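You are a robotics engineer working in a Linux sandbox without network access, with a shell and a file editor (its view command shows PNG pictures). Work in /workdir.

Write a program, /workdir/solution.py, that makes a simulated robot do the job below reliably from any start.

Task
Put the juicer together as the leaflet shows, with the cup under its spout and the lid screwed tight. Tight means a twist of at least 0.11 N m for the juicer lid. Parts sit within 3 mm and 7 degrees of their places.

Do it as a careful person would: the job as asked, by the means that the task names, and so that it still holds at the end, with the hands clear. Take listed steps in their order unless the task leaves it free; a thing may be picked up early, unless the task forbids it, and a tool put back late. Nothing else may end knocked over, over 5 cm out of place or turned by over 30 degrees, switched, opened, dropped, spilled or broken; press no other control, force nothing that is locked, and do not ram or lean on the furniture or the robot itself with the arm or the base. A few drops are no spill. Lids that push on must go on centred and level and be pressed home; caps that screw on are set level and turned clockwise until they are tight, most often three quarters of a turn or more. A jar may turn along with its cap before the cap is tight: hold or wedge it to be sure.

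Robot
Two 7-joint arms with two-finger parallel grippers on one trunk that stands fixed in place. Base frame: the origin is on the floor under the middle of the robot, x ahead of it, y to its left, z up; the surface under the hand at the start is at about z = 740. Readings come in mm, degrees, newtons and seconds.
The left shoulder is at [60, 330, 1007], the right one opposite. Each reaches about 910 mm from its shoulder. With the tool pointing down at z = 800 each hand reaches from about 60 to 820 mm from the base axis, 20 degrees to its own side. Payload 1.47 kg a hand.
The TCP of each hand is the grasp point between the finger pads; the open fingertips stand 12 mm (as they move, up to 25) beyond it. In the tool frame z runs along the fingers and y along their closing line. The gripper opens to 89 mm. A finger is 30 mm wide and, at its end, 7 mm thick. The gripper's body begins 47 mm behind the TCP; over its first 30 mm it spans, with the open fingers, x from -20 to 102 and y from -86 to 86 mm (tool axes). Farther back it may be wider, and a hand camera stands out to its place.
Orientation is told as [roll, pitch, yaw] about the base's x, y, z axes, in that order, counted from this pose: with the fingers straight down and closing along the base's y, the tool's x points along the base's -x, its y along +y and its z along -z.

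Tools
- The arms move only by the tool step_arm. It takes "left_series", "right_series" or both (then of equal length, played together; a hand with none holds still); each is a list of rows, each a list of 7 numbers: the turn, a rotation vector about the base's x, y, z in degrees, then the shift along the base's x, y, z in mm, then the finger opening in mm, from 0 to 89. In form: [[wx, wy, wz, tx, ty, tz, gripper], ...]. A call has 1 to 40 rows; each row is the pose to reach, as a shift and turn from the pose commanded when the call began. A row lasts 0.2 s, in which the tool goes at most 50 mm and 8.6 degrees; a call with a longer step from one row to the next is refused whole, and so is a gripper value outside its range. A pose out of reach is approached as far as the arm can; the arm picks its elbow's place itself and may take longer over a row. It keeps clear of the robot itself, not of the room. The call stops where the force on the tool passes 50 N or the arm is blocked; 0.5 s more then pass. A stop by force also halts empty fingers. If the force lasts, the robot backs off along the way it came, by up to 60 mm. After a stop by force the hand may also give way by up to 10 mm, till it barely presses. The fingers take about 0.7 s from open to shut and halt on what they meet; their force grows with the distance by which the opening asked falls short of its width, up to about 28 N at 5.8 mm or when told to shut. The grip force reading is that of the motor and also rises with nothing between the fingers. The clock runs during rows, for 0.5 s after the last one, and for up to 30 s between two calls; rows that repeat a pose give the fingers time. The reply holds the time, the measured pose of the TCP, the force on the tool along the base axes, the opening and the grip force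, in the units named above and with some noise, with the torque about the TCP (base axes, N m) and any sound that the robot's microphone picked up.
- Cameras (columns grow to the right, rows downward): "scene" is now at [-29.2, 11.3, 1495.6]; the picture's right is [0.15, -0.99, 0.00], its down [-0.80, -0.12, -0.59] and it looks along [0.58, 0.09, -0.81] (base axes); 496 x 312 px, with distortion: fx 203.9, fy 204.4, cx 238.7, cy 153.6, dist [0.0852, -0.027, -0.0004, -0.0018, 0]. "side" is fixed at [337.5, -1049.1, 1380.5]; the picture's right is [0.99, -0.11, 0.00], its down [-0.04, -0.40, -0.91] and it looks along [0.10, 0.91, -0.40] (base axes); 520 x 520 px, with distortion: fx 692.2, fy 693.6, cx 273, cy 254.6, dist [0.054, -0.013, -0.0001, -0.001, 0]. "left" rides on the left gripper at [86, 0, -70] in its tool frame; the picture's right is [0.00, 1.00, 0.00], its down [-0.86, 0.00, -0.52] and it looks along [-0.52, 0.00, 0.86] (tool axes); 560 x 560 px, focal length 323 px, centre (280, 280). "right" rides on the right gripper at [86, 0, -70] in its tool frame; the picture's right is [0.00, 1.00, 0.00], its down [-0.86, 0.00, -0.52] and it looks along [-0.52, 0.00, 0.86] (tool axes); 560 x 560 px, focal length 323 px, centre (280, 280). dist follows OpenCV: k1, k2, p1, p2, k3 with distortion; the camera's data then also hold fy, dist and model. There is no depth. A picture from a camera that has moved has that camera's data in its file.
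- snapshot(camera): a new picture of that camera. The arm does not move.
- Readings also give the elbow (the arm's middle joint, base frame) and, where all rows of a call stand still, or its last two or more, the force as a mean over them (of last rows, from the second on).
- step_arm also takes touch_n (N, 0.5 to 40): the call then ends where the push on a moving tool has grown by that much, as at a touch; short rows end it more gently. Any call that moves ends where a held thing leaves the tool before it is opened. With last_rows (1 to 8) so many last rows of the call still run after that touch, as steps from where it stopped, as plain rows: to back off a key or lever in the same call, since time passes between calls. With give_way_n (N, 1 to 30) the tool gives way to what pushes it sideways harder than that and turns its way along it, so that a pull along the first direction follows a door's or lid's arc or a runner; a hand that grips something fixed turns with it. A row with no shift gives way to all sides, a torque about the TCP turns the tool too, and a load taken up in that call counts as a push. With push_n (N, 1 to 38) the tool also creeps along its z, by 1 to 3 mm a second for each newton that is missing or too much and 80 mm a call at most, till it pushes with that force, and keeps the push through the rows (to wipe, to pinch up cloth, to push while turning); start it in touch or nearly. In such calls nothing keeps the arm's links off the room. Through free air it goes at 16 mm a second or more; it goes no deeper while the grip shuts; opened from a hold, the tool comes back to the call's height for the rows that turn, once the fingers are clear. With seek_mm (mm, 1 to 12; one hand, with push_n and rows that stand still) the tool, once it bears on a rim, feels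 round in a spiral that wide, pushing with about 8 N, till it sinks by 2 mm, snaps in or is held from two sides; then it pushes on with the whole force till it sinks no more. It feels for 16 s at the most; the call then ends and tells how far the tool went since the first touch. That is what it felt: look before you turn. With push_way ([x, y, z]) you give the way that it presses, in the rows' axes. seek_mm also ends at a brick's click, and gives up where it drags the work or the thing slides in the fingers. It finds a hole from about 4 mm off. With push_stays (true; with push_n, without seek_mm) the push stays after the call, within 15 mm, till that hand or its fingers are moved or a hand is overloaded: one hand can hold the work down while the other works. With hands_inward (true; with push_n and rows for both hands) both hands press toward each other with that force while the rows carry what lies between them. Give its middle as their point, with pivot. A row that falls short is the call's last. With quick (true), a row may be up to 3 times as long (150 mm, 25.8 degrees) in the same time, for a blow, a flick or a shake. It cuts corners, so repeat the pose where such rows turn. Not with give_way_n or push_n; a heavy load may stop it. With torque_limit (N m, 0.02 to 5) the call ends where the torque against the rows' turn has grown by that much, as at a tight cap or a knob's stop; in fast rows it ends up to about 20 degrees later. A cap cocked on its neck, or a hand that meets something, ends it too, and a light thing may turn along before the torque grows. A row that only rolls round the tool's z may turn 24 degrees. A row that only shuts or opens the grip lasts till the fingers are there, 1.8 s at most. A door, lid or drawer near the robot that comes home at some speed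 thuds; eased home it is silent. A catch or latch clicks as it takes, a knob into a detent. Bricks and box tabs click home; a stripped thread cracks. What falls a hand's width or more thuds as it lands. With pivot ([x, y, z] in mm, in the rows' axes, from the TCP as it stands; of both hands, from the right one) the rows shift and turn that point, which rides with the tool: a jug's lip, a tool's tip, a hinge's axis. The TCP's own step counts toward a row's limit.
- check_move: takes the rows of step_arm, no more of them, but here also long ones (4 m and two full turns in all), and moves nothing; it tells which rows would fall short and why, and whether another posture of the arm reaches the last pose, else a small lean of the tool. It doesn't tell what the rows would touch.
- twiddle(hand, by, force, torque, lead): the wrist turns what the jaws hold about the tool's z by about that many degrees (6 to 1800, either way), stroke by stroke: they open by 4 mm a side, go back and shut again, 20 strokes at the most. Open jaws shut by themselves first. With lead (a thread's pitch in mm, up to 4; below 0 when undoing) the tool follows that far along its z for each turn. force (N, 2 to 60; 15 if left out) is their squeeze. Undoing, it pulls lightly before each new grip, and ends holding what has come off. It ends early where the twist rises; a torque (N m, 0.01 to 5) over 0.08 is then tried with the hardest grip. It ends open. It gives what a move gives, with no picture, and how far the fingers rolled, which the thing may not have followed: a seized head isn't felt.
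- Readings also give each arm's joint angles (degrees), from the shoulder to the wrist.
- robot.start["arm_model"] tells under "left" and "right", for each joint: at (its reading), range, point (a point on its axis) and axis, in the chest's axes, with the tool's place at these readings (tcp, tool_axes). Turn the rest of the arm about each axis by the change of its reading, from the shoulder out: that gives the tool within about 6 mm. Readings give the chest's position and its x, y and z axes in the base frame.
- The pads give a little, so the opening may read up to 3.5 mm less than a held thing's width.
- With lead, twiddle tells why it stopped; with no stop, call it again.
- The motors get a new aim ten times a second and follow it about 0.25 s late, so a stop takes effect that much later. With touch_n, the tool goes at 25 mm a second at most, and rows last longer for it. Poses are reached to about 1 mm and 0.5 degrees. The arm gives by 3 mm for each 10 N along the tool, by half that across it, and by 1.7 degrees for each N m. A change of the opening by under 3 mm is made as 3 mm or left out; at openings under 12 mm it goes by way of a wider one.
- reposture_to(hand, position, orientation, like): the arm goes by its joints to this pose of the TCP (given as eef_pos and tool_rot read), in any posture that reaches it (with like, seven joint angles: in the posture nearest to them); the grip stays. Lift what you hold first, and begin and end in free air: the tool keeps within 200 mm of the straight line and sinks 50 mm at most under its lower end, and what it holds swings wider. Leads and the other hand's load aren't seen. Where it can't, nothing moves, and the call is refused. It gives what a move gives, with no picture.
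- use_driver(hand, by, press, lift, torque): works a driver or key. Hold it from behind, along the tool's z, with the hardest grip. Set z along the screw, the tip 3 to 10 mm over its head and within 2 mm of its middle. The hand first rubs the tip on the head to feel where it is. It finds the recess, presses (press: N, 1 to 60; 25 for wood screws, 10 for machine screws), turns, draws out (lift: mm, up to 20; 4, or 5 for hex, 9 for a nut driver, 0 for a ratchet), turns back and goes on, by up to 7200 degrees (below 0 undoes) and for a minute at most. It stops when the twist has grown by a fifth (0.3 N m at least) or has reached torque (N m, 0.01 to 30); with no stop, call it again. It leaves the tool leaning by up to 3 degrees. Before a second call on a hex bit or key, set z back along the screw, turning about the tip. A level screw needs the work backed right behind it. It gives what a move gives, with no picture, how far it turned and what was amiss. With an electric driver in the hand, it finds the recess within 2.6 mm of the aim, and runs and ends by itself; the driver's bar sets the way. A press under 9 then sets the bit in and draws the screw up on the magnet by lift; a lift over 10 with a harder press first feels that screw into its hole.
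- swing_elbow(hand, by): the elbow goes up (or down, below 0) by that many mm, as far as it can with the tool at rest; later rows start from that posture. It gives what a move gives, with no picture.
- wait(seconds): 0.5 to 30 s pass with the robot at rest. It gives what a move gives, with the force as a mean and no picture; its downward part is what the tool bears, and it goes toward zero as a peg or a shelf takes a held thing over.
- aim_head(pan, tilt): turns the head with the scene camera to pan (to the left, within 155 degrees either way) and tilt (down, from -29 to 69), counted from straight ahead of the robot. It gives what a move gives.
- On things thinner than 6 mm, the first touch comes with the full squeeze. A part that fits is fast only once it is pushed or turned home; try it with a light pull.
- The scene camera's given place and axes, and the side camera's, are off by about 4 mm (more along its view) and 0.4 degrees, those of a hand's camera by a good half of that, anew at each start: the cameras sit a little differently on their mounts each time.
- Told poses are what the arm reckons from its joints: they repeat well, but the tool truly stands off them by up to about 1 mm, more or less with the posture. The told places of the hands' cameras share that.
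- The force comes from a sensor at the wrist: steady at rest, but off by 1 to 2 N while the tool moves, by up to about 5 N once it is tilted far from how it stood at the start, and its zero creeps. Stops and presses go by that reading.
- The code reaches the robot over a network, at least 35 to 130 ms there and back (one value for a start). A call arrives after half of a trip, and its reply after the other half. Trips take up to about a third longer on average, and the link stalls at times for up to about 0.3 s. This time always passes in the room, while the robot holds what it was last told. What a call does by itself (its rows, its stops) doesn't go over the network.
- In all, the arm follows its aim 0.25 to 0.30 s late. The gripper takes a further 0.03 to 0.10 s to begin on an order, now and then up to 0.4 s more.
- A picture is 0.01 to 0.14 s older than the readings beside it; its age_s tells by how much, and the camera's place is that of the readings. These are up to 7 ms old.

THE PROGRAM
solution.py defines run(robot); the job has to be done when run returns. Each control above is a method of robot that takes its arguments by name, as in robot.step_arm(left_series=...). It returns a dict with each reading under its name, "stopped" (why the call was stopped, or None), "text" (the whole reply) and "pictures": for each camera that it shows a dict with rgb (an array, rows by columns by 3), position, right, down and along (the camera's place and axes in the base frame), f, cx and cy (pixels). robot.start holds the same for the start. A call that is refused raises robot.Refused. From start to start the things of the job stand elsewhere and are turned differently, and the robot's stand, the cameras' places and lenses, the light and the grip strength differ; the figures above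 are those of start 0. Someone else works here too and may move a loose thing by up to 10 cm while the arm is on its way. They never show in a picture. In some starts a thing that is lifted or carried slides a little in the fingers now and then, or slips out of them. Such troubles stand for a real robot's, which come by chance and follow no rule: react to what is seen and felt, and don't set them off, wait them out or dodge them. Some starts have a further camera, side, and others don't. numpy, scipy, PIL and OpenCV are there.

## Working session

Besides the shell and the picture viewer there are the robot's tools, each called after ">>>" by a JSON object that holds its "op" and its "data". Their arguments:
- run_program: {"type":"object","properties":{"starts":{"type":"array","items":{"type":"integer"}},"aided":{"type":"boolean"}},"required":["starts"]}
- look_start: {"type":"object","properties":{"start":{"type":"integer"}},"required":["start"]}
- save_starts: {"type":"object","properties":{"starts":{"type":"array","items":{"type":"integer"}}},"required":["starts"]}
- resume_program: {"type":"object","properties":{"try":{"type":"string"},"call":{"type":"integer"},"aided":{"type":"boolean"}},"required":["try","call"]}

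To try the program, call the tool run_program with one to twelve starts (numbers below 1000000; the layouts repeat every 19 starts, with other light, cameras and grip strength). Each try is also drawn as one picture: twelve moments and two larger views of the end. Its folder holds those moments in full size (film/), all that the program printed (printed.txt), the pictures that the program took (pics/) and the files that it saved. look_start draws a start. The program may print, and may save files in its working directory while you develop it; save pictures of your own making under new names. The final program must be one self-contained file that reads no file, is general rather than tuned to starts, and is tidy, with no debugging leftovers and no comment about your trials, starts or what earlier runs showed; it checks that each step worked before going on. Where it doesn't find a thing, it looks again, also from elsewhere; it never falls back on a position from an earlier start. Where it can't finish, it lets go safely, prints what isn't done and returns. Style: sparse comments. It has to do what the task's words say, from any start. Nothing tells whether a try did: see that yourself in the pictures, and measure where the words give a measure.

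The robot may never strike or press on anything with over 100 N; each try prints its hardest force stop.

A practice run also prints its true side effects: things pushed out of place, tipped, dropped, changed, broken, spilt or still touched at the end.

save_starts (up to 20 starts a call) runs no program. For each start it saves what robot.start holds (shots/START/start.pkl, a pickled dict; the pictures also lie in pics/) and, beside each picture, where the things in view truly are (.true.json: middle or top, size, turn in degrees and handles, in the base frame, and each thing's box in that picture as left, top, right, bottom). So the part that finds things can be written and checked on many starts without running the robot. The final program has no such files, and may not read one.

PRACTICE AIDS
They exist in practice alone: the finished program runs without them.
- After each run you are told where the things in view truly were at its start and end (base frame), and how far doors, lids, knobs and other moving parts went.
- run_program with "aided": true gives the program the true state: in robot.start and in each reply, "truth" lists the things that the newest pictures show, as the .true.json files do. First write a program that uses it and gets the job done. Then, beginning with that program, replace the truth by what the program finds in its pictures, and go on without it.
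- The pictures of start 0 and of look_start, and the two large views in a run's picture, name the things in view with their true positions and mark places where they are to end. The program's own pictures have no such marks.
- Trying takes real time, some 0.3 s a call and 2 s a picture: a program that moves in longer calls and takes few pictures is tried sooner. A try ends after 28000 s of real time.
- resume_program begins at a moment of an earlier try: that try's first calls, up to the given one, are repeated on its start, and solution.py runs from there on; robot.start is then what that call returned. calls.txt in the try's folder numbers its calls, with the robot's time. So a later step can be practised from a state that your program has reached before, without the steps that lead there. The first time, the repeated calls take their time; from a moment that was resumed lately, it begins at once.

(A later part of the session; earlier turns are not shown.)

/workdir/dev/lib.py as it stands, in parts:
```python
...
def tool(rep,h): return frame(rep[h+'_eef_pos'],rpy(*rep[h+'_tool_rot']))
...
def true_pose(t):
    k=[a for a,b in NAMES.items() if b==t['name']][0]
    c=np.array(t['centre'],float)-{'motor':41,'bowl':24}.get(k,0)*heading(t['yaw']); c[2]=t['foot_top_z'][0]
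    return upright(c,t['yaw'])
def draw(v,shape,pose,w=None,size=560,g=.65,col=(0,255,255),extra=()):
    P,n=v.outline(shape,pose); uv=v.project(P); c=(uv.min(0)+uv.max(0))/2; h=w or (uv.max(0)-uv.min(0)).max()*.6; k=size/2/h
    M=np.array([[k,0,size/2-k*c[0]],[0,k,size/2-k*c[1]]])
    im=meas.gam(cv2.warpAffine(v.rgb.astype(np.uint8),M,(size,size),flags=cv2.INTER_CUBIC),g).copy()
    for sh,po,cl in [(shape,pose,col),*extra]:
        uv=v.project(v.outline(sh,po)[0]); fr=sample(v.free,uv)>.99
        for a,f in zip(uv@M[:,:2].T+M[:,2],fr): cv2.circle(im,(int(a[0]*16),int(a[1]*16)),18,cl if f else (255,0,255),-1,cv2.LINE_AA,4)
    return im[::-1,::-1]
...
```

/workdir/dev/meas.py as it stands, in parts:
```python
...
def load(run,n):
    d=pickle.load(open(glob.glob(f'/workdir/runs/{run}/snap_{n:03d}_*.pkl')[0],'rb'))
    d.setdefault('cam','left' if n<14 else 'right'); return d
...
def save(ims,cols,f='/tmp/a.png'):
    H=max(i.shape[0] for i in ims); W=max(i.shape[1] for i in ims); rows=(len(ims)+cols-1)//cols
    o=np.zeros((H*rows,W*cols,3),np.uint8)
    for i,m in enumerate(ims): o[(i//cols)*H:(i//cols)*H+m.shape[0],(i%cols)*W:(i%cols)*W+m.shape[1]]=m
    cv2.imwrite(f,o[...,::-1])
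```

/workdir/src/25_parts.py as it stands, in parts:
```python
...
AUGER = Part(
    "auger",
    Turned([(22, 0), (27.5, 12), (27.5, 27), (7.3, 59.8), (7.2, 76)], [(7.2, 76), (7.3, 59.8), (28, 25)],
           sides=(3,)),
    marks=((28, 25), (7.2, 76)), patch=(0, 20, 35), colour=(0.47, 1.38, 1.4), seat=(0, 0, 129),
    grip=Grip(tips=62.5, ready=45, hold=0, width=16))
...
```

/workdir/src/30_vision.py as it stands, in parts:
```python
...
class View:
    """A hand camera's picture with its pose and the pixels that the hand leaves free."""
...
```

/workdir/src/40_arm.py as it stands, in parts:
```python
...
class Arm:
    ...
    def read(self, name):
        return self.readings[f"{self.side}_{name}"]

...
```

>>> {"op": "run_program", "data": {"starts": [0,1,2,3,4,5,6,7], "aided": true}}

```text
start 0: the program ran to its end; ended at 792 s after 467 calls; force stops 0; side effects: none; picture: runs/020_start0/film.png
truly, at the start (base frame, mm): juicer motor middle [583.0, 166.0, 816.0], turned 15.0 degrees; juice cup middle [530.0, -259.0, 782.0], turned -52.0 degrees; juicer bowl middle [576.0, 374.0, 782.0], turned -98.0 degrees; wiper cage middle [389.0, 101.0, 768.0], turned -178.0 degrees; juicer sieve middle [640.0, -125.0, 774.0], turned -145.0 degrees; juicer auger middle [363.0, 249.0, 778.0], turned 169.0 degrees; food pusher middle [384.0, -33.0, 786.0], turned -19.0 degrees; juicer lid middle [373.0, -218.0, 783.0], turned -33.0 degrees
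truly, at the end (base frame, mm): juicer motor middle [583.0, 166.0, 816.0], turned 15.0 degrees; juice cup middle [650.0, 184.0, 794.0], turned -103.0 degrees; juicer bowl middle [567.0, 162.0, 902.0], turned 15.0 degrees; wiper cage middle [543.0, 156.0, 893.0], turned -165.0 degrees; juicer sieve middle [544.0, 156.0, 899.0], turned -131.0 degrees; juicer auger middle [544.0, 156.0, 907.0], turned 167.0 degrees; food pusher middle [408.0, -69.0, 764.0], turned 25.0 degrees; juicer lid middle [544.0, 156.0, 977.0], turned 90.0 degrees
Setback: the cup slipped out of the fingers.
Setback: the cup slipped out of the fingers.
Setback: the right arm can't reach.
Setback: the pusher slipped out of the fingers.
Setback: the pusher is not where it was.
Setback: the pusher is not where it was.
Setback: the pusher is not where it was.
Setback: the pusher is not where it was.
Setback: the left arm can't reach.
Setback: the left arm can't reach.
Stopped: the pusher could not be put in.
Not in place: pusher.
real 425 cpu 42

start 1: the program ran to its end; ended at 433 s after 256 calls; force stops 0; side effects: none; picture: runs/020_start1/film.png
truly, at the start (base frame, mm): juicer motor middle [566.0, 142.0, 816.0], turned -8.0 degrees; juice cup middle [786.0, -247.0, 782.0], turned 17.0 degrees; juicer bowl middle [609.0, 394.0, 782.0], turned -88.0 degrees; wiper cage middle [461.0, 365.0, 768.0], turned 162.0 degrees; juicer sieve middle [639.0, -142.0, 774.0], turned -96.0 degrees; juicer auger middle [390.0, 148.0, 778.0], turned -159.0 degrees; food pusher middle [495.0, -260.0, 786.0], turned -57.0 degrees; juicer lid middle [379.0, -106.0, 783.0], turned 61.0 degrees
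truly, at the end (base frame, mm): juicer motor middle [566.0, 142.0, 816.0], turned -8.0 degrees; juice cup middle [635.0, 133.0, 794.0], turned 38.0 degrees; juicer bowl middle [549.0, 145.0, 902.0], turned -9.0 degrees; wiper cage middle [526.0, 149.0, 893.0], turned 134.0 degrees; juicer sieve middle [526.0, 149.0, 899.0], turned -75.0 degrees; juicer auger middle [525.0, 149.0, 907.0], turned -148.0 degrees; food pusher middle [526.0, 147.0, 1001.0], turned -65.0 degrees; juicer lid middle [526.0, 149.0, 977.0], turned -176.0 degrees; carrying handle middle [395.0, 685.0, 830.0], turned -90.0 degrees; lolly stick middle [445.0, 685.0, 809.0], turned -90.0 degrees; lolly stick middle [505.0, 685.0, 809.0], turned -90.0 degrees; lolly stick middle [565.0, 685.0, 809.0], turned -90.0 degrees
Setback: the right arm can't reach.
The juicer is assembled and its lid is tight.
real 266 cpu 14

start 2: the program ran to its end; ended at 368 s after 218 calls; force stops 0; side effects: none; picture: runs/020_start2/film.png
truly, at the start (base frame, mm): juicer motor middle [390.0, 82.0, 816.0], turned -48.0 degrees; juice cup middle [630.0, -156.0, 782.0], turned -140.0 degrees; juicer bowl middle [482.0, 289.0, 782.0], turned -7.0 degrees; wiper cage middle [309.0, 322.0, 768.0], turned 63.0 degrees; juicer sieve middle [453.0, -123.0, 774.0], turned -88.0 degrees; juicer auger middle [340.0, 440.0, 778.0], turned -86.0 degrees; food pusher middle [387.0, -249.0, 786.0], turned -158.0 degrees; juicer lid middle [308.0, -130.0, 783.0], turned 172.0 degrees
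truly, at the end (base frame, mm): juicer motor middle [389.0, 81.0, 816.0], turned -49.0 degrees; juice cup middle [434.0, 30.0, 794.0], turned -109.0 degrees; juicer bowl middle [377.0, 95.0, 902.0], turned -51.0 degrees; wiper cage middle [363.0, 114.0, 893.0], turned 32.0 degrees; juicer sieve middle [362.0, 113.0, 899.0], turned -69.0 degrees; juicer auger middle [362.0, 113.0, 907.0], turned -137.0 degrees; food pusher middle [362.0, 113.0, 1001.0], turned -136.0 degrees; juicer lid middle [362.0, 113.0, 977.0], turned -80.0 degrees; carrying handle middle [295.0, 685.0, 830.0], turned -90.0 degrees; lolly stick middle [345.0, 685.0, 809.0], turned -90.0 degrees; lolly stick middle [405.0, 685.0, 809.0], turned -90.0 degrees; lolly stick middle [465.0, 685.0, 809.0], turned -90.0 degrees; lolly stick middle [525.0, 685.0, 809.0], turned -90.0 degrees; stick holder middle [420.0, 685.0, 780.0], turned -90.0 degrees; napkin middle [417.0, -691.0, 757.0], its own corners [[443.0, -604.0, 741.0], [443.0, -728.0, 756.0], [451.0, -843.0, 741.0], [324.0, -628.0, 741.0]], 35% lying open
Setback: the auger slipped out of the fingers.
The juicer is assembled and its lid is tight.
real 241 cpu 13

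start 3: the program ran to its end; ended at 358 s after 207 calls; force stops 0; side effects: none; picture: runs/020_start3/film.png
truly, at the start (base frame, mm): juicer motor middle [534.0, 56.0, 816.0], turned 2.0 degrees; juice cup middle [596.0, -308.0, 782.0], turned 89.0 degrees; juicer bowl middle [544.0, 294.0, 782.0], turned -62.0 degrees; wiper cage middle [326.0, 134.0, 768.0], turned -143.0 degrees; juicer sieve middle [658.0, -157.0, 774.0], turned -72.0 degrees; juicer auger middle [396.0, 384.0, 778.0], turned -170.0 degrees; food pusher middle [443.0, -322.0, 786.0], turned -90.0 degrees; juicer lid middle [425.0, -117.0, 783.0], turned -77.0 degrees
truly, at the end (base frame, mm): juicer motor middle [534.0, 56.0, 816.0], turned 2.0 degrees; juice cup middle [604.0, 58.0, 794.0], turned 120.0 degrees; juicer bowl middle [518.0, 56.0, 902.0], turned 1.0 degrees; wiper cage middle [495.0, 55.0, 893.0], turned -153.0 degrees; juicer sieve middle [494.0, 55.0, 899.0], turned -41.0 degrees; juicer auger middle [494.0, 55.0, 907.0], turned 152.0 degrees; food pusher middle [494.0, 56.0, 1001.0], turned -48.0 degrees; juicer lid middle [494.0, 55.0, 977.0], turned 24.0 degrees; carrying handle middle [345.0, 635.0, 830.0], turned -90.0 degrees; lolly stick middle [395.0, 635.0, 809.0], turned -90.0 degrees; lolly stick middle [455.0, 635.0, 809.0], turned -90.0 degrees; lolly stick middle [515.0, 635.0, 809.0], turned -90.0 degrees; stick holder middle [470.0, 635.0, 780.0], turned -90.0 degrees; lolly stick middle [575.0, 635.0, 809.0], turned -90.0 degrees
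The juicer is assembled and its lid is tight.
real 222 cpu 13

start 4: the program ran to its end; ended at 384 s after 215 calls; force stops 0; side effects: none; picture: runs/020_start4/film.png
truly, at the start (base frame, mm): juicer motor middle [608.0, -19.0, 816.0], turned 5.0 degrees; juice cup middle [587.0, -389.0, 782.0], turned -86.0 degrees; juicer bowl middle [561.0, 191.0, 782.0], turned -125.0 degrees; wiper cage middle [416.0, -22.0, 768.0], turned -104.0 degrees; juicer sieve middle [676.0, -204.0, 774.0], turned 89.0 degrees; juicer auger middle [401.0, 357.0, 778.0], turned -59.0 degrees; food pusher middle [410.0, -339.0, 786.0], turned 101.0 degrees; juicer lid middle [462.0, -218.0, 783.0], turned -74.0 degrees
truly, at the end (base frame, mm): juicer motor middle [608.0, -19.0, 816.0], turned 5.0 degrees; juice cup middle [678.0, -13.0, 794.0], turned -41.0 degrees; juicer bowl middle [591.0, -20.0, 902.0], turned 3.0 degrees; wiper cage middle [567.0, -22.0, 893.0], turned -113.0 degrees; juicer sieve middle [567.0, -22.0, 899.0], turned 101.0 degrees; juicer auger middle [567.0, -22.0, 907.0], turned -97.0 degrees; food pusher middle [567.0, -21.0, 1001.0], turned 125.0 degrees; juicer lid middle [567.0, -22.0, 977.0], turned 18.0 degrees; carrying handle middle [395.0, 585.0, 830.0], turned -90.0 degrees; lolly stick middle [445.0, 585.0, 809.0], turned -90.0 degrees; lolly stick middle [505.0, 585.0, 809.0], turned -90.0 degrees; lolly stick middle [565.0, 585.0, 809.0], turned -90.0 degrees; stick holder middle [520.0, 585.0, 780.0], turned -90.0 degrees; lolly stick middle [625.0, 585.0, 809.0], turned -90.0 degrees
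Setback: the bowl is not where it was.
The juicer is assembled and its lid is tight.
real 245 cpu 13

start 5: the program ran to its end; ended at 468 s after 267 calls; force stops 0; side effects: none; picture: runs/020_start5/film.png
truly, at the start (base frame, mm): juicer motor middle [559.0, 85.0, 816.0], turned 15.0 degrees; juice cup middle [679.0, -282.0, 782.0], turned -46.0 degrees; juicer bowl middle [701.0, 373.0, 782.0], turned 0.0 degrees; wiper cage middle [427.0, 283.0, 768.0], turned 99.0 degrees; juicer sieve middle [671.0, -151.0, 774.0], turned -103.0 degrees; juicer auger middle [481.0, 519.0, 778.0], turned 71.0 degrees; food pusher middle [513.0, -305.0, 786.0], turned 175.0 degrees; juicer lid middle [505.0, -155.0, 783.0], turned -59.0 degrees; napkin middle [567.0, -691.0, 757.0], its own corners [[593.0, -604.0, 741.0], [593.0, -728.0, 756.0], [601.0, -842.0, 741.0], [474.0, -628.0, 741.0]], 35% lying open; infuser lid middle [530.0, -960.0, 755.0], turned -90.0 degrees; tea infuser middle [690.0, -905.0, 777.0], turned -90.0 degrees
truly, at the end (base frame, mm): juicer motor middle [559.0, 85.0, 816.0], turned 15.0 degrees; juice cup middle [626.0, 103.0, 794.0], turned -113.0 degrees; juicer bowl middle [544.0, 80.0, 902.0], turned 14.0 degrees; wiper cage middle [521.0, 74.0, 893.0], turned 85.0 degrees; juicer sieve middle [520.0, 74.0, 899.0], turned -79.0 degrees; juicer auger middle [520.0, 74.0, 907.0], turned 26.0 degrees; food pusher middle [521.0, 74.0, 1001.0], turned 179.0 degrees; juicer lid middle [521.0, 74.0, 977.0], turned 45.0 degrees; carrying handle middle [445.0, 685.0, 830.0], turned -90.0 degrees; lolly stick middle [495.0, 685.0, 809.0], turned -90.0 degrees; lolly stick middle [555.0, 685.0, 809.0], turned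 -90.0 degrees
Setback: the bowl slipped out of the fingers.
The juicer is assembled and its lid is tight.
real 281 cpu 25

start 6: the program ran to its end; ended at 557 s after 283 calls; force stops 0; side effects: none; picture: runs/020_start6/film.png
truly, at the start (base frame, mm): juicer motor middle [504.0, 57.0, 816.0], turned 27.0 degrees; juice cup middle [763.0, -318.0, 782.0], turned 131.0 degrees; juicer bowl middle [566.0, 349.0, 782.0], turned -92.0 degrees; wiper cage middle [408.0, 265.0, 768.0], turned -2.0 degrees; juicer sieve middle [629.0, -171.0, 774.0], turned -72.0 degrees; juicer auger middle [374.0, 389.0, 778.0], turned 46.0 degrees; food pusher middle [495.0, -318.0, 786.0], turned 97.0 degrees; juicer lid middle [422.0, -154.0, 783.0], turned 173.0 degrees
truly, at the end (base frame, mm): juicer motor middle [504.0, 57.0, 816.0], turned 27.0 degrees; juice cup middle [566.0, 88.0, 794.0], turned -132.0 degrees; juicer bowl middle [489.0, 50.0, 902.0], turned 26.0 degrees; wiper cage middle [468.0, 40.0, 893.0], turned -25.0 degrees; juicer sieve middle [467.0, 39.0, 899.0], turned -45.0 degrees; juicer auger middle [467.0, 39.0, 907.0], turned 12.0 degrees; food pusher middle [467.0, 40.0, 1001.0], turned 133.0 degrees; juicer lid middle [467.0, 39.0, 977.0], turned -82.0 degrees; carrying handle middle [395.0, 635.0, 830.0], turned -90.0 degrees; lolly stick middle [445.0, 635.0, 809.0], turned -90.0 degrees; lolly stick middle [505.0, 635.0, 809.0], turned -90.0 degrees; lolly stick middle [565.0, 635.0, 809.0], turned -90.0 degrees; stick holder middle [520.0, 635.0, 780.0], turned -90.0 degrees
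The auger sits 5.2 mm and 1 degrees off.
The auger sits 6.2 mm and 2 degrees off.
The juicer is assembled and its lid is tight.
real 426 cpu 15

start 7: the program ran to its end; ended at 361 s after 212 calls; force stops 0; side effects: none; picture: runs/020_start7/film.png
truly, at the start (base frame, mm): juicer motor middle [459.0, 24.0, 816.0], turned 177.0 degrees; juice cup middle [674.0, -296.0, 782.0], turned 179.0 degrees; juicer bowl middle [441.0, 237.0, 782.0], turned -108.0 degrees; wiper cage middle [415.0, 478.0, 768.0], turned -152.0 degrees; juicer sieve middle [509.0, -184.0, 774.0], turned -136.0 degrees; juicer auger middle [233.0, 90.0, 778.0], turned -80.0 degrees; food pusher middle [360.0, -130.0, 786.0], turned -141.0 degrees; juicer lid middle [312.0, -255.0, 783.0], turned -174.0 degrees
truly, at the end (base frame, mm): juicer motor middle [459.0, 25.0, 816.0], turned 177.0 degrees; juice cup middle [391.0, 28.0, 794.0], turned -154.0 degrees; juicer bowl middle [475.0, 24.0, 902.0], turned 174.0 degrees; wiper cage middle [499.0, 22.0, 893.0], turned 151.0 degrees; juicer sieve middle [499.0, 22.0, 899.0], turned -122.0 degrees; juicer auger middle [499.0, 22.0, 907.0], turned -65.0 degrees; food pusher middle [499.0, 21.0, 1001.0], turned -114.0 degrees; juicer lid middle [499.0, 22.0, 977.0], turned -61.0 degrees; carrying handle middle [295.0, 635.0, 830.0], turned -90.0 degrees; lolly stick middle [345.0, 635.0, 809.0], turned -90.0 degrees; lolly stick middle [405.0, 635.0, 809.0], turned -90.0 degrees; lolly stick middle [465.0, 635.0, 809.0], turned -90.0 degrees; lolly stick middle [525.0, 635.0, 809.0], turned -90.0 degrees; stick holder middle [420.0, 635.0, 780.0], turned -90.0 degrees
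The juicer is assembled and its lid is tight.
real 238 cpu 13
```

```bash
cd /workdir && cat > dev/ev.sh <<'E'
#!/bin/sh
# events of runs
for d in "$@"; do echo "=== $d"; grep -E "\*\*|!!|RECOVER|SET DOWN" $d/log.txt | grep -v "TRUTH MOVED wiper cage.*pick_cage" | cut -c1-${W:-250}; done
E
chmod +x dev/ev.sh; dev/ev.sh runs/020_start*
```

```text
=== runs/020_start0
[40 81s]   ** CALL step_arm the cup slipped out of the fingers at [653.6 187.1 988.5] stopped in row 5 (left hand): the held thing left the tool; the commanded pose is now the measured one
[40 81s]   !! TROUBLE in insert the cup slipped out of the fingers #7 sup 0.75/255
[40 81s] RECOVER cup None [653.6 187.1 988.5] true {'name': 'juice cup', 'centre': [650.0, 183.0, 964.0], 'size': [57.0, 57.0, 85.0], 'yaw': -124.0, 'tilt': 0, 'foot_top_z': [921.0, 1006.0]}
[41 83s]   ** TRUTH MOVED juice cup [650.0, 183.0, 964.0] -124.0 -> [650.0, 184.0, 794.0] -110.0 tilt 0 during step_arm recover_cup left [653.6 187.  992.9]
[56 100s]   ** CALL step_arm the cup slipped out of the fingers at [ 657.9  187.9 1015.6] stopped in row 5 (left hand): the held thing left the tool; the commanded pose is now the measured one
[56 100s]   !! TROUBLE in attempt the cup slipped out of the fingers #11 sup 0.82/112
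[56 100s] RECOVER cup None [ 657.9  187.9 1015.6] true {'name': 'juice cup', 'centre': [651.0, 183.0, 815.0], 'size': [57.0, 57.0, 85.0], 'yaw': -115.0, 'tilt': 1, 'foot_top_z': [772.0, 858.0]}
[57 101s]   ** TRUTH MOVED juice cup [651.0, 183.0, 815.0] -115.0 -> [649.0, 184.0, 794.0] -107.0 tilt 0 during step_arm recover_cup left [ 658.4  187.9 1017.5]
[157 245s]   !! TROUBLE in insert the right arm can't reach #32 sup 0.72/190
[157 245s] RECOVER sieve held [ 539.4  129.4 1041.7] true {'name': 'juicer sieve', 'centre': [539.0, 130.0, 1004.0], 'size': [104.0, 104.0, 68.0], 'yaw': -150.0, 'tilt': 0, 'foot_top_z': [970.0, 1039.0]}
[157 245s] SET DOWN [380. 100.]
[259 445s]   ** CALL step_arm the pusher slipped out of the fingers at [ 385.3  -31.9 1149.4] stopped in row 9 (left hand): the held thing left the tool; the commanded pose is now the measured one
[259 445s]   !! TROUBLE in attempt the pusher slipped out of the fingers #51 sup 0.64/106
[259 445s] RECOVER pusher None [ 385.3  -31.9 1149.4] true {'name': 'food pusher', 'centre': [384.0, -33.0, 826.0], 'size': [52.0, 52.0, 92.0], 'yaw': -19.0, 'tilt': 0, 'foot_top_z': [780.0, 872.0]}
[260 446s]   ** TRUTH MOVED food pusher [384.0, -33.0, 826.0] -19.0 -> [408.0, -69.0, 764.0] 25.0 tilt 85 during step_arm recover_pusher left [ 385.3  -31.7 1151.8]
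[270 465s]   !! TROUBLE in pick the pusher is not where it was #54 sup 0.22/144
[270 465s] RECOVER pusher None [860.9 163.6 873.9] true {'name': 'food pusher', 'centre': [408.0, -69.0, 764.0], 'size': [52.0, 52.0, 92.0], 'yaw': 25.0, 'tilt': 85, 'foot_top_z': [723.0, 805.0]}
[278 480s]   !! TROUBLE in pick the pusher is not where it was #56 sup 0.09/149
[278 480s] RECOVER pusher None [857.3 140.7 904.8] true {'name': 'food pusher', 'centre': [408.0, -69.0, 764.0], 'size': [52.0, 52.0, 92.0], 'yaw': 25.0, 'tilt': 85, 'foot_top_z': [723.0, 805.0]}
[332 570s]   !! TROUBLE in pick the pusher is not where it was #69 sup 0.28/107
[332 570s] RECOVER pusher None [857.8 152.3 904.9] true {'name': 'food pusher', 'centre': [408.0, -69.0, 764.0], 'size': [52.0, 52.0, 92.0], 'yaw': 25.0, 'tilt': 85, 'foot_top_z': [723.0, 805.0]}
[379 647s]   !! TROUBLE in pick the pusher is not where it was #81 sup 0.22/146
[379 647s] RECOVER pusher None [830.7 252.  904.3] true {'name': 'food pusher', 'centre': [408.0, -69.0, 764.0], 'size': [52.0, 52.0, 92.0], 'yaw': 25.0, 'tilt': 85, 'foot_top_z': [723.0, 805.0]}
[422 718s]   !! TROUBLE in pick the left arm can't reach #92 sup 0.37/152
[422 718s] RECOVER pusher None [ 154.2  329.6 1071.5] true {'name': 'food pusher', 'centre': [408.0, -69.0, 764.0], 'size': [52.0, 52.0, 92.0], 'yaw': 25.0, 'tilt': 85, 'foot_top_z': [723.0, 805.0]}
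[467 792s]   !! TROUBLE in pick the left arm can't reach #103 sup 0.43/152
=== runs/020_start1
[32 63s] SET DOWN [400.  40.]
[145 236s]   !! TROUBLE in insert the right arm can't reach #27 sup 0.82/192
[145 236s] RECOVER sieve held [ 524.2  138.2 1045. ] true {'name': 'juicer sieve', 'centre': [525.0, 138.0, 1008.0], 'size': [104.0, 104.0, 68.0], 'yaw': -95.0, 'tilt': 0, 'foot_top_z': [974.0, 1042.0]}
[145 236s] SET DOWN [400.  40.]
=== runs/020_start2
[139 224s]   ** CALL step_arm the auger slipped out of the fingers at [ 339.4  439.1 1048.2] stopped in row 7 (left hand): the held thing left the tool; the commanded pose is now the measured one
[139 224s]   !! TROUBLE in attempt the auger slipped out of the fingers #27 sup 0.64/52
[139 224s] RECOVER auger None [ 339.4  439.1 1048.2] true {'name': 'juicer auger', 'centre': [340.0, 440.0, 818.0], 'size': [57.0, 57.0, 76.0], 'yaw': -86.0, 'tilt': 0, 'foot_top_z': [780.0, 857.0]}
[140 226s]   ** TRUTH MOVED juicer auger [340.0, 440.0, 818.0] -86.0 -> [307.0, 458.0, 778.0] -86.0 tilt 0 during step_arm recover_auger left [ 339.2  438.7 1050.1]
=== runs/020_start3
=== runs/020_start4
[52 105s]   ** TRUTH MOVED juicer bowl [561.0, 191.0, 782.0] -125.0 -> [539.0, 158.0, 782.0] -125.0 tilt 0 during step_arm pick_bowl left [624.8 187.5 891.1]
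[53 106s]   ** TRUTH MOVED juicer bowl [539.0, 158.0, 782.0] -125.0 -> [533.0, 149.0, 782.0] -125.0 tilt 0 during wait pick_bowl left [624.6 187.6 891.2]
[54 106s]   !! TROUBLE in pick the bowl is not where it was #10 sup 0.10/268
[54 106s] RECOVER bowl None [624.6 187.6 891.2] true {'name': 'juicer bowl', 'centre': [533.0, 149.0, 782.0], 'size': [160.0, 112.0, 84.0], 'yaw': -125.0, 'tilt': 0, 'foot_top_z': [740.0, 824.0]}
=== runs/020_start5
[53 106s] SET DOWN [580. -60.]
[109 197s]   ** CALL step_arm the bowl slipped out of the fingers at [730.9 361.9 995.4] stopped in row 5 (left hand): the held thing left the tool; the commanded pose is now the measured one
[109 197s]   !! TROUBLE in attempt the bowl slipped out of the fingers #23 sup 0.62/256
[109 197s] RECOVER bowl None [730.9 361.9 995.4] true {'name': 'juicer bowl', 'centre': [702.0, 373.0, 821.0], 'size': [160.0, 112.0, 84.0], 'yaw': 0.0, 'tilt': 0, 'foot_top_z': [779.0, 863.0]}
[110 198s]   ** TRUTH MOVED juicer bowl [702.0, 373.0, 821.0] 0.0 -> [705.0, 371.0, 782.0] 0.0 tilt 0 during wait recover_bowl left [730.9 361.9 995.3]
=== runs/020_start6
=== runs/020_start7
```

```bash
cd /workdir && sed -n 13,48p runs/020_start0/log.txt | cut -c1-230; echo; grep -A7 "PICK sieve" runs/020_start0/log.txt | head -9| cut -c1-230; grep -A40 "PICK auger" runs/020_start6/log.txt | grep -v "^.*step_arm" | head -32 | cut -c1-200
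```

```text
[23 59s]     reposture_to l [ 528.3 -256.5  956.8] F [0.5, 0.2, -0.2] j [ 49.  54.   4.  42.   2.  70. -20.] []
[26 62s]   locate #4 sup 0.90/144 err [-0.  -0.7  0.5] lean 0.0/0
[29 65s]   locate #5 sup 0.87/144 err [-0.1 -0.5  0.5] lean 0.0/0
[34 72s]   hold #6 sup 0.76/110 in hand [-16.2   0.3  85.9] gap 56.8 err [ 0.2 -0.5  0.6] lean 0.6/0 aim [ 0.2  0.3 -0.4] j3 4.3
[38 79s]   hold #7 sup 0.82/109 in hand [-16.1   0.1  85.7] gap 56.4 err [-0.7  0.6  1.1] lean 0.1/0 aim [-0.6  0.4  0.3] j3 12.6
[38 79s]   stack #7 sup 0.75/255 err [-0.6  0.3  1.6] lean 0.0/0 dyaw -0.2
[40 81s]   ** CALL step_arm the cup slipped out of the fingers at [653.6 187.1 988.5] stopped in row 5 (left hand): the held thing left the tool; the commanded pose is now the measured one
[40 81s]   !! TROUBLE in insert the cup slipped out of the fingers #7 sup 0.75/255
[40 81s] RECOVER cup None [653.6 187.1 988.5] true {'name': 'juice cup', 'centre': [650.0, 183.0, 964.0], 'size': [57.0, 57.0, 85.0], 'yaw': -124.0, 'tilt': 0, 'foot_top_z': [921.0, 1006.0]}
[41 83s]   ** TRUTH MOVED juice cup [650.0, 183.0, 964.0] -124.0 -> [650.0, 184.0, 794.0] -110.0 tilt 0 during step_arm recover_cup left [653.6 187.  992.9]
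[43 84s] survey cup [651. 183.] err [  1.3  -0.6 -11.5] lean 0.0/0
[43 84s] PICK cup left yaw 40 tilt 15 roll -130 room 203
[47 88s]   locate #9 sup 0.44/145 err [  3.7   0.3 -11.5] lean 0.0/0
[50 91s]   locate #10 sup 0.38/145 err [  4.4   0.5 -11.5] lean 0.0/0
[55 97s]   hold #11 sup 0.82/112 in hand [-14.6   1.1  92.7] gap 55.6 err [-0.1 -0.6  1.5] lean 1.1/1 aim [-0.3  0.1 -0.1] j3 12.8
[56 100s]   ** CALL step_arm the cup slipped out of the fingers at [ 657.9  187.9 1015.6] stopped in row 5 (left hand): the held thing left the tool; the commanded pose is now the measured one
[56 100s]   !! TROUBLE in attempt the cup slipped out of the fingers #11 sup 0.82/112
[56 100s] RECOVER cup None [ 657.9  187.9 1015.6] true {'name': 'juice cup', 'centre': [651.0, 183.0, 815.0], 'size': [57.0, 57.0, 85.0], 'yaw': -115.0, 'tilt': 1, 'foot_top_z': [772.0, 858.0]}
[57 101s]   ** TRUTH MOVED juice cup [651.0, 183.0, 815.0] -115.0 -> [649.0, 184.0, 794.0] -107.0 tilt 0 during step_arm recover_cup left [ 658.4  187.9 1017.5]
[59 102s] survey cup [650. 183.] err [  0.7  -0.6 -11.5] lean 0.0/0
[59 102s] PICK cup left yaw 40 tilt 15 roll -130 room 207
[63 107s]   locate #13 sup 0.43/145 err [  3.1   0.3 -11.5] lean 0.0/0
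[66 109s]   locate #14 sup 0.41/145 err [  2.7   0.2 -11.5] lean 0.0/0
[71 116s]   hold #15 sup 0.43/120 in hand [-13.7  -0.3  80.1] gap 56.8 err [-0.2  0.4 -4.9] lean 0.7/0 aim [-0.1 -0.3 -0.2] j3 14.7
[75 120s]   hold #16 sup 0.75/96 in hand [-11.3   0.3  74.1] gap 56.8 err [ 0.1 -0.2  1.4] lean 1.2/1 aim [0.  0.1 0.2] j3 15.2
[75 120s]   stack #16 sup 0.77/286 err [-0.   0.1  2.2] lean 0.0/0 dyaw 0.1
[80 129s]   hold #17 sup 0.79/97 in hand [-11.2   0.   73.9] gap 56.8 err [0.4 0.1 2. ] lean 0.3/0 aim [-0.2  0.1  0. ] j3 12.9
[80 129s]   stack #17 sup 0.63/137 err [0.9 0.6 1. ] lean 0.0/0 dyaw 0.1
[82 133s]     step_arm l [656.  189.6 828. ] F [0.3, 0.5, 0.9] j [   0.   43.   13.   78.    4.   68. -127.] ["stopped in row 8 (left hand): the force on the tool changed by as much as was asked; the commanded pose now lies on the
[82 133s]   inserted [ 0.2 -1.1  0.6] F [0.3, 0.5, 0.9]
[87 138s]   seated #18 sup 0.95/144 [-0.7 -1.2  0.3] err [ 0.2 -0.3  1.9] lean 0.6/0 TRUE [0.4 0.1] [752.0, 837.0]
[87 138s] PICK bowl left yaw 92 tilt 0 roll -95 room 325
[92 146s]   locate #19 sup 0.58/345 err [0.1 0.3 0. ] lean 0.0/0 dyaw -0.3
[95 149s]   locate #20 sup 0.60/327 err [0.1 0.1 0. ] lean 0.0/0 dyaw -0.1
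[100 156s]   hold #21 sup 0.53/255 in hand [ 0.1 53.2 90. ] gap 4.8 err [-0.4  0.   0.1] lean 0.4/1 dyaw -1.0 aim [-0.5 -0.9 -0.6] j3 1.3
[104 163s]   hold #22 sup 0.65/254 in hand [-0.1 53.  90.4] gap 4.8 err [-0.2  0.2  0.4] lean 0.7/1 dyaw -1.5 aim [-1.  -1.3  0.2] j3 9.3

[136 212s] PICK sieve right yaw -90 tilt 0 roll -71 room 289
[143 228s]   locate #29 sup 0.87/167 err [ 0.1 -0.6  0. ] lean 0.0/0
[146 230s]   locate #30 sup 0.84/134 err [ 0.2 -0.8  0. ] lean 0.0/0
[151 237s]   hold #31 sup 0.89/120 in hand [-1.3 -0.1 69.9] gap 63.2 err [ 0.2 -0.4  0.7] lean 1.4/1 aim [-0.1  0.2 -0. ] j3 5.3
[155 242s]   hold #32 sup 0.91/120 in hand [-1.4 -0.1 69.9] gap 63.2 err [ 0.5 -1.3  1. ] lean 0.4/0 aim [-0.3  0.3  0. ] j3 10.2
[155 242s]   stack #32 sup 0.72/190 err [ 0.3 -0.5  0.4] lean 0.0/0 dyaw 0.8
[157 245s]   !! TROUBLE in insert the right arm can't reach #32 sup 0.72/190
[157 245s] RECOVER sieve held [ 539.4  129.4 1041.7] true {'name': 'juicer sieve', 'centre': [539.0, 130.0, 1004.0], 'size': [104.0, 104.0, 68.0], 'yaw': -150.0, 'tilt': 0, 'foot_top_z': [970.0, 1039.0]}
--
[122 208s] PICK auger left yaw 70 tilt 0 roll -121 room 524
[128 219s]   locate #24 sup 0.54/75 err [-0.5  0.2  0. ] lean 0.0/0
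[131 222s]   locate #25 sup 0.71/72 err [-0.3 -0.   0. ] lean 0.0/0
[136 228s]   hold #26 sup 0.67/52 in hand [ 0.7 -0.4 86.6] gap 16.1 err [-0.9 -0.6  0.4] lean 0.3/0 aim [-0.3  0.3  0.5] j3 -18.3
[140 235s]   hold #27 sup 0.67/51 in hand [ 1.  -0.2 86.2] gap 16.1 err [-1.1 -0.8  1.3] lean 0.4/0 aim [-0.1 -0.1 -0.2] j3 7.6
[140 235s]   stack #27 sup 0.63/281 err [-0.9  0.6  0.2] lean 0.0/0 dyaw 0.1
[143 242s]   inserted [ 0.4 -0.9  1. ] F [-0.4, 0.1, 0.0]
[148 248s]   seated #28 sup 0.70/76 [-0.7 -2.   4.7] err [-2.6 -1.9  4.9] lean 0.7/0 TRUE [0.5 0.6] [869.0, 945.0]
[148 248s] PICK auger left yaw 27 tilt 1 roll -117 room 281
[152 251s]   locate #29 sup 0.83/76 err [-3.2 -2.   7.6] lean 2.8/0
[155 254s]   locate #30 sup 0.70/72 err [-3.2 -1.8  6.4] lean 3.5/0
[160 261s]   hold #31 sup 0.65/54 in hand [-2.3 -1.4 91.4] gap 16.1 err [-1.  -0.5  2.5] lean 3.7/1 aim [-0.3  1.   0.1] j3 9.8
[164 264s]   hold #32 sup 0.57/54 in hand [-2.1 -1.5 91.3] gap 16.1 err [-1.  -0.6  2.2] lean 0.2/4 aim [-0.7  0.5 -0. ] j3 9.2
[164 264s]   stack #32 sup 0.66/291 err [-0.5  0.9  0. ] lean 0.0/0 dyaw 0.1
[172 294s]   hold #33 sup 0.62/54 in hand [-8.9  0.3 86.2] gap 15.6 err [ 0.4 -0.2  6.1] lean 8.4/5 aim [-0.1 -0.4  0.2] j3 10.6
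[172 294s]   stack #33 sup 0.72/294 err [-0.8 -0.1 -0. ] lean 0.0/0 dyaw -0.2
[179 310s]   hold #34 sup 0.72/53 in hand [-11.1   0.4  88. ] gap 15.6 err [-1.1 -0.6  3.8] lean 0.9/6 aim [ 0.5 -0.4  0. ] j3 10.5
[179 310s]   stack #34 sup 0.69/249 err [-0.8 -0.1  0.2] lean 0.0/0 dyaw -0.2
[186 338s]   hold #35 sup 0.66/52 in hand [-9.4  1.4 86.3] gap 15.6 err [-1.9 -0.6  3.6] lean 1.3/4 aim [ 0.9 -0.4 -0.7] j3 11.9
[186 338s]   stack #35 sup 0.71/255 err [-0.9  0.3 -0.1] lean 0.0/0 dyaw -0.2
[194 366s]   hold #36 sup 0.51/53 in hand [-10.3   0.6  86.1] gap 15.6 err [-1.9 -0.9  2.7] lean 0.3/2 aim [ 0.2 -0.6 -0.2] j3 13.0
[194 366s]   stack #36 sup 0.68/270 err [-0.7  0.1  0.1] lean 0.0/0 dyaw -0.1
[197 389s]   inserted [-0.9 -2.6  2. ] F [-0.7, 6.9, 4.0]
[203 396s]   seated #37 sup 0.70/79 [-0.6 -0.9  5.7] err [-2.8 -1.3  5.8] lean 2.0/0 TRUE [ 0.5 -0.4] [869.0, 945.0]
[203 396s] PICK auger left yaw 26 tilt 2 roll -117 room 279
[207 399s]   locate #38 sup 0.83/75 err [-3.5 -1.5  7.1] lean 3.3/0
[210 401s]   locate #39 sup 0.71/72 err [-3.4 -1.7  6.1] lean 3.9/0
[215 409s]   hold #40 sup 0.63/54 in hand [-1.   0.1 91.1] gap 15.6 err [-1.8 -0.7  2.8] lean 3.8/0 aim [ 0.   0.5 -0.7] j3 16.0
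[219 412s]   hold #41 sup 0.65/55 in hand [-1.   0.1 90.5] gap 15.6 err [-1.2 -0.7  3.1] lean 0.5/4 aim [ 0.1 -0.2 -0.6] j3 15.2
[219 412s]   stack #41 sup 0.69/290 err [-0.6  0.2  0.1] lean 0.0/0 dyaw -0.1
[223 436s]   inserted [ 2.3 -0.9  2.4] F [-2.1, 1.2, 6.3]
[229 443s]   seated #42 sup 0.81/76 [-0.2 -0.5  3.8] err [-2.  -0.6  3.9] lean 1.5/0 TRUE [ 0.5 -0.4] [869.0, 945.0]
```

View /workdir/runs/020_start0/film.png

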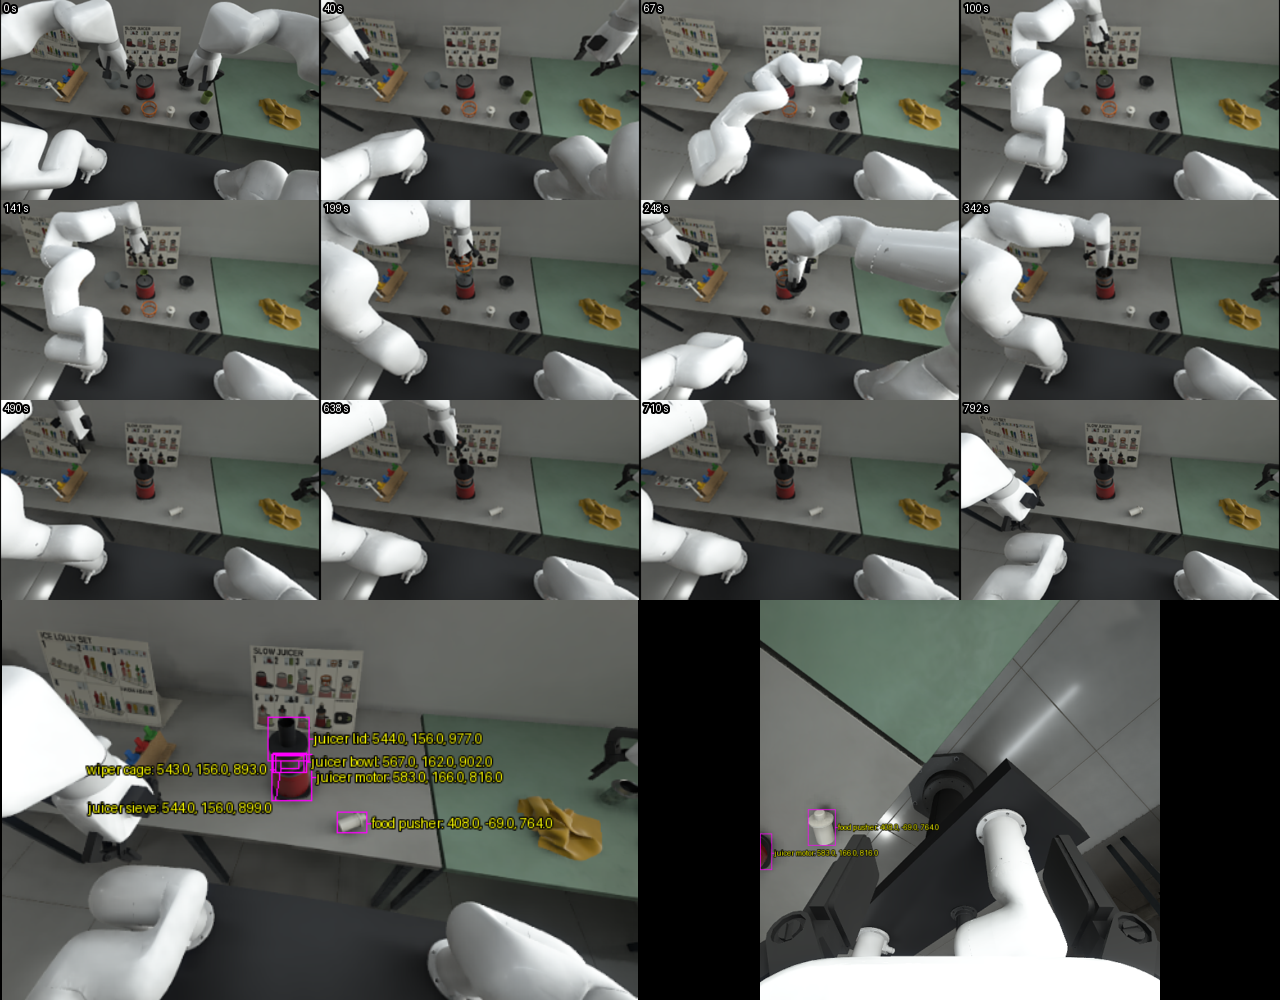

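```bash
cd /workdir && python - <<'E'
exec(open('dev/lib.py').read())
ims=[]
for r,n in (('020_start6',24),('020_start6',25),('020_start6',26),('020_start6',28),('020_start3',24),('020_start3',27)):
    d=meas.load(r,n); T=tool(d['rep'],d['cam']); v=View(d['pic'],T@d['mount'])
    t=d['truth']['juicer auger']; p=true_pose(t)
    print(glob.glob(f'runs/{r}/snap_{n:03d}*'), t)
    ims.append(draw(v,AUGER.shape,p,size=500,g=.55,w=70))
meas.save(ims,3)
E
```

```text
['runs/020_start6/snap_024_pick_auger.pkl'] {'name': 'juicer auger', 'centre': [374.0, 389.0, 778.0], 'size': [57.0, 57.0, 76.0], 'yaw': 46.0, 'tilt': 0, 'foot_top_z': [740.0, 816.0]}
['runs/020_start6/snap_025_pick_auger.pkl'] {'name': 'juicer auger', 'centre': [374.0, 389.0, 778.0], 'size': [57.0, 57.0, 76.0], 'yaw': 46.0, 'tilt': 0, 'foot_top_z': [740.0, 816.0]}
['runs/020_start6/snap_026_pick_auger.pkl'] {'name': 'juicer auger', 'centre': [374.0, 389.0, 819.0], 'size': [57.0, 57.0, 76.0], 'yaw': 46.0, 'tilt': 0, 'foot_top_z': [780.0, 857.0]}
['runs/020_start6/snap_028_check_auger.pkl'] {'name': 'juicer auger', 'centre': [468.0, 39.0, 907.0], 'size': [57.0, 57.0, 76.0], 'yaw': 4.0, 'tilt': 0, 'foot_top_z': [869.0, 945.0]}
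['runs/020_start3/snap_024_check_sieve.pkl'] {'name': 'juicer auger', 'centre': [396.0, 384.0, 778.0], 'size': [57.0, 57.0, 76.0], 'yaw': -170.0, 'tilt': 0, 'foot_top_z': [740.0, 816.0]}
['runs/020_start3/snap_027_pick_auger.pkl'] {'name': 'juicer auger', 'centre': [396.0, 384.0, 819.0], 'size': [57.0, 57.0, 76.0], 'yaw': -170.0, 'tilt': 0, 'foot_top_z': [781.0, 857.0]}
```

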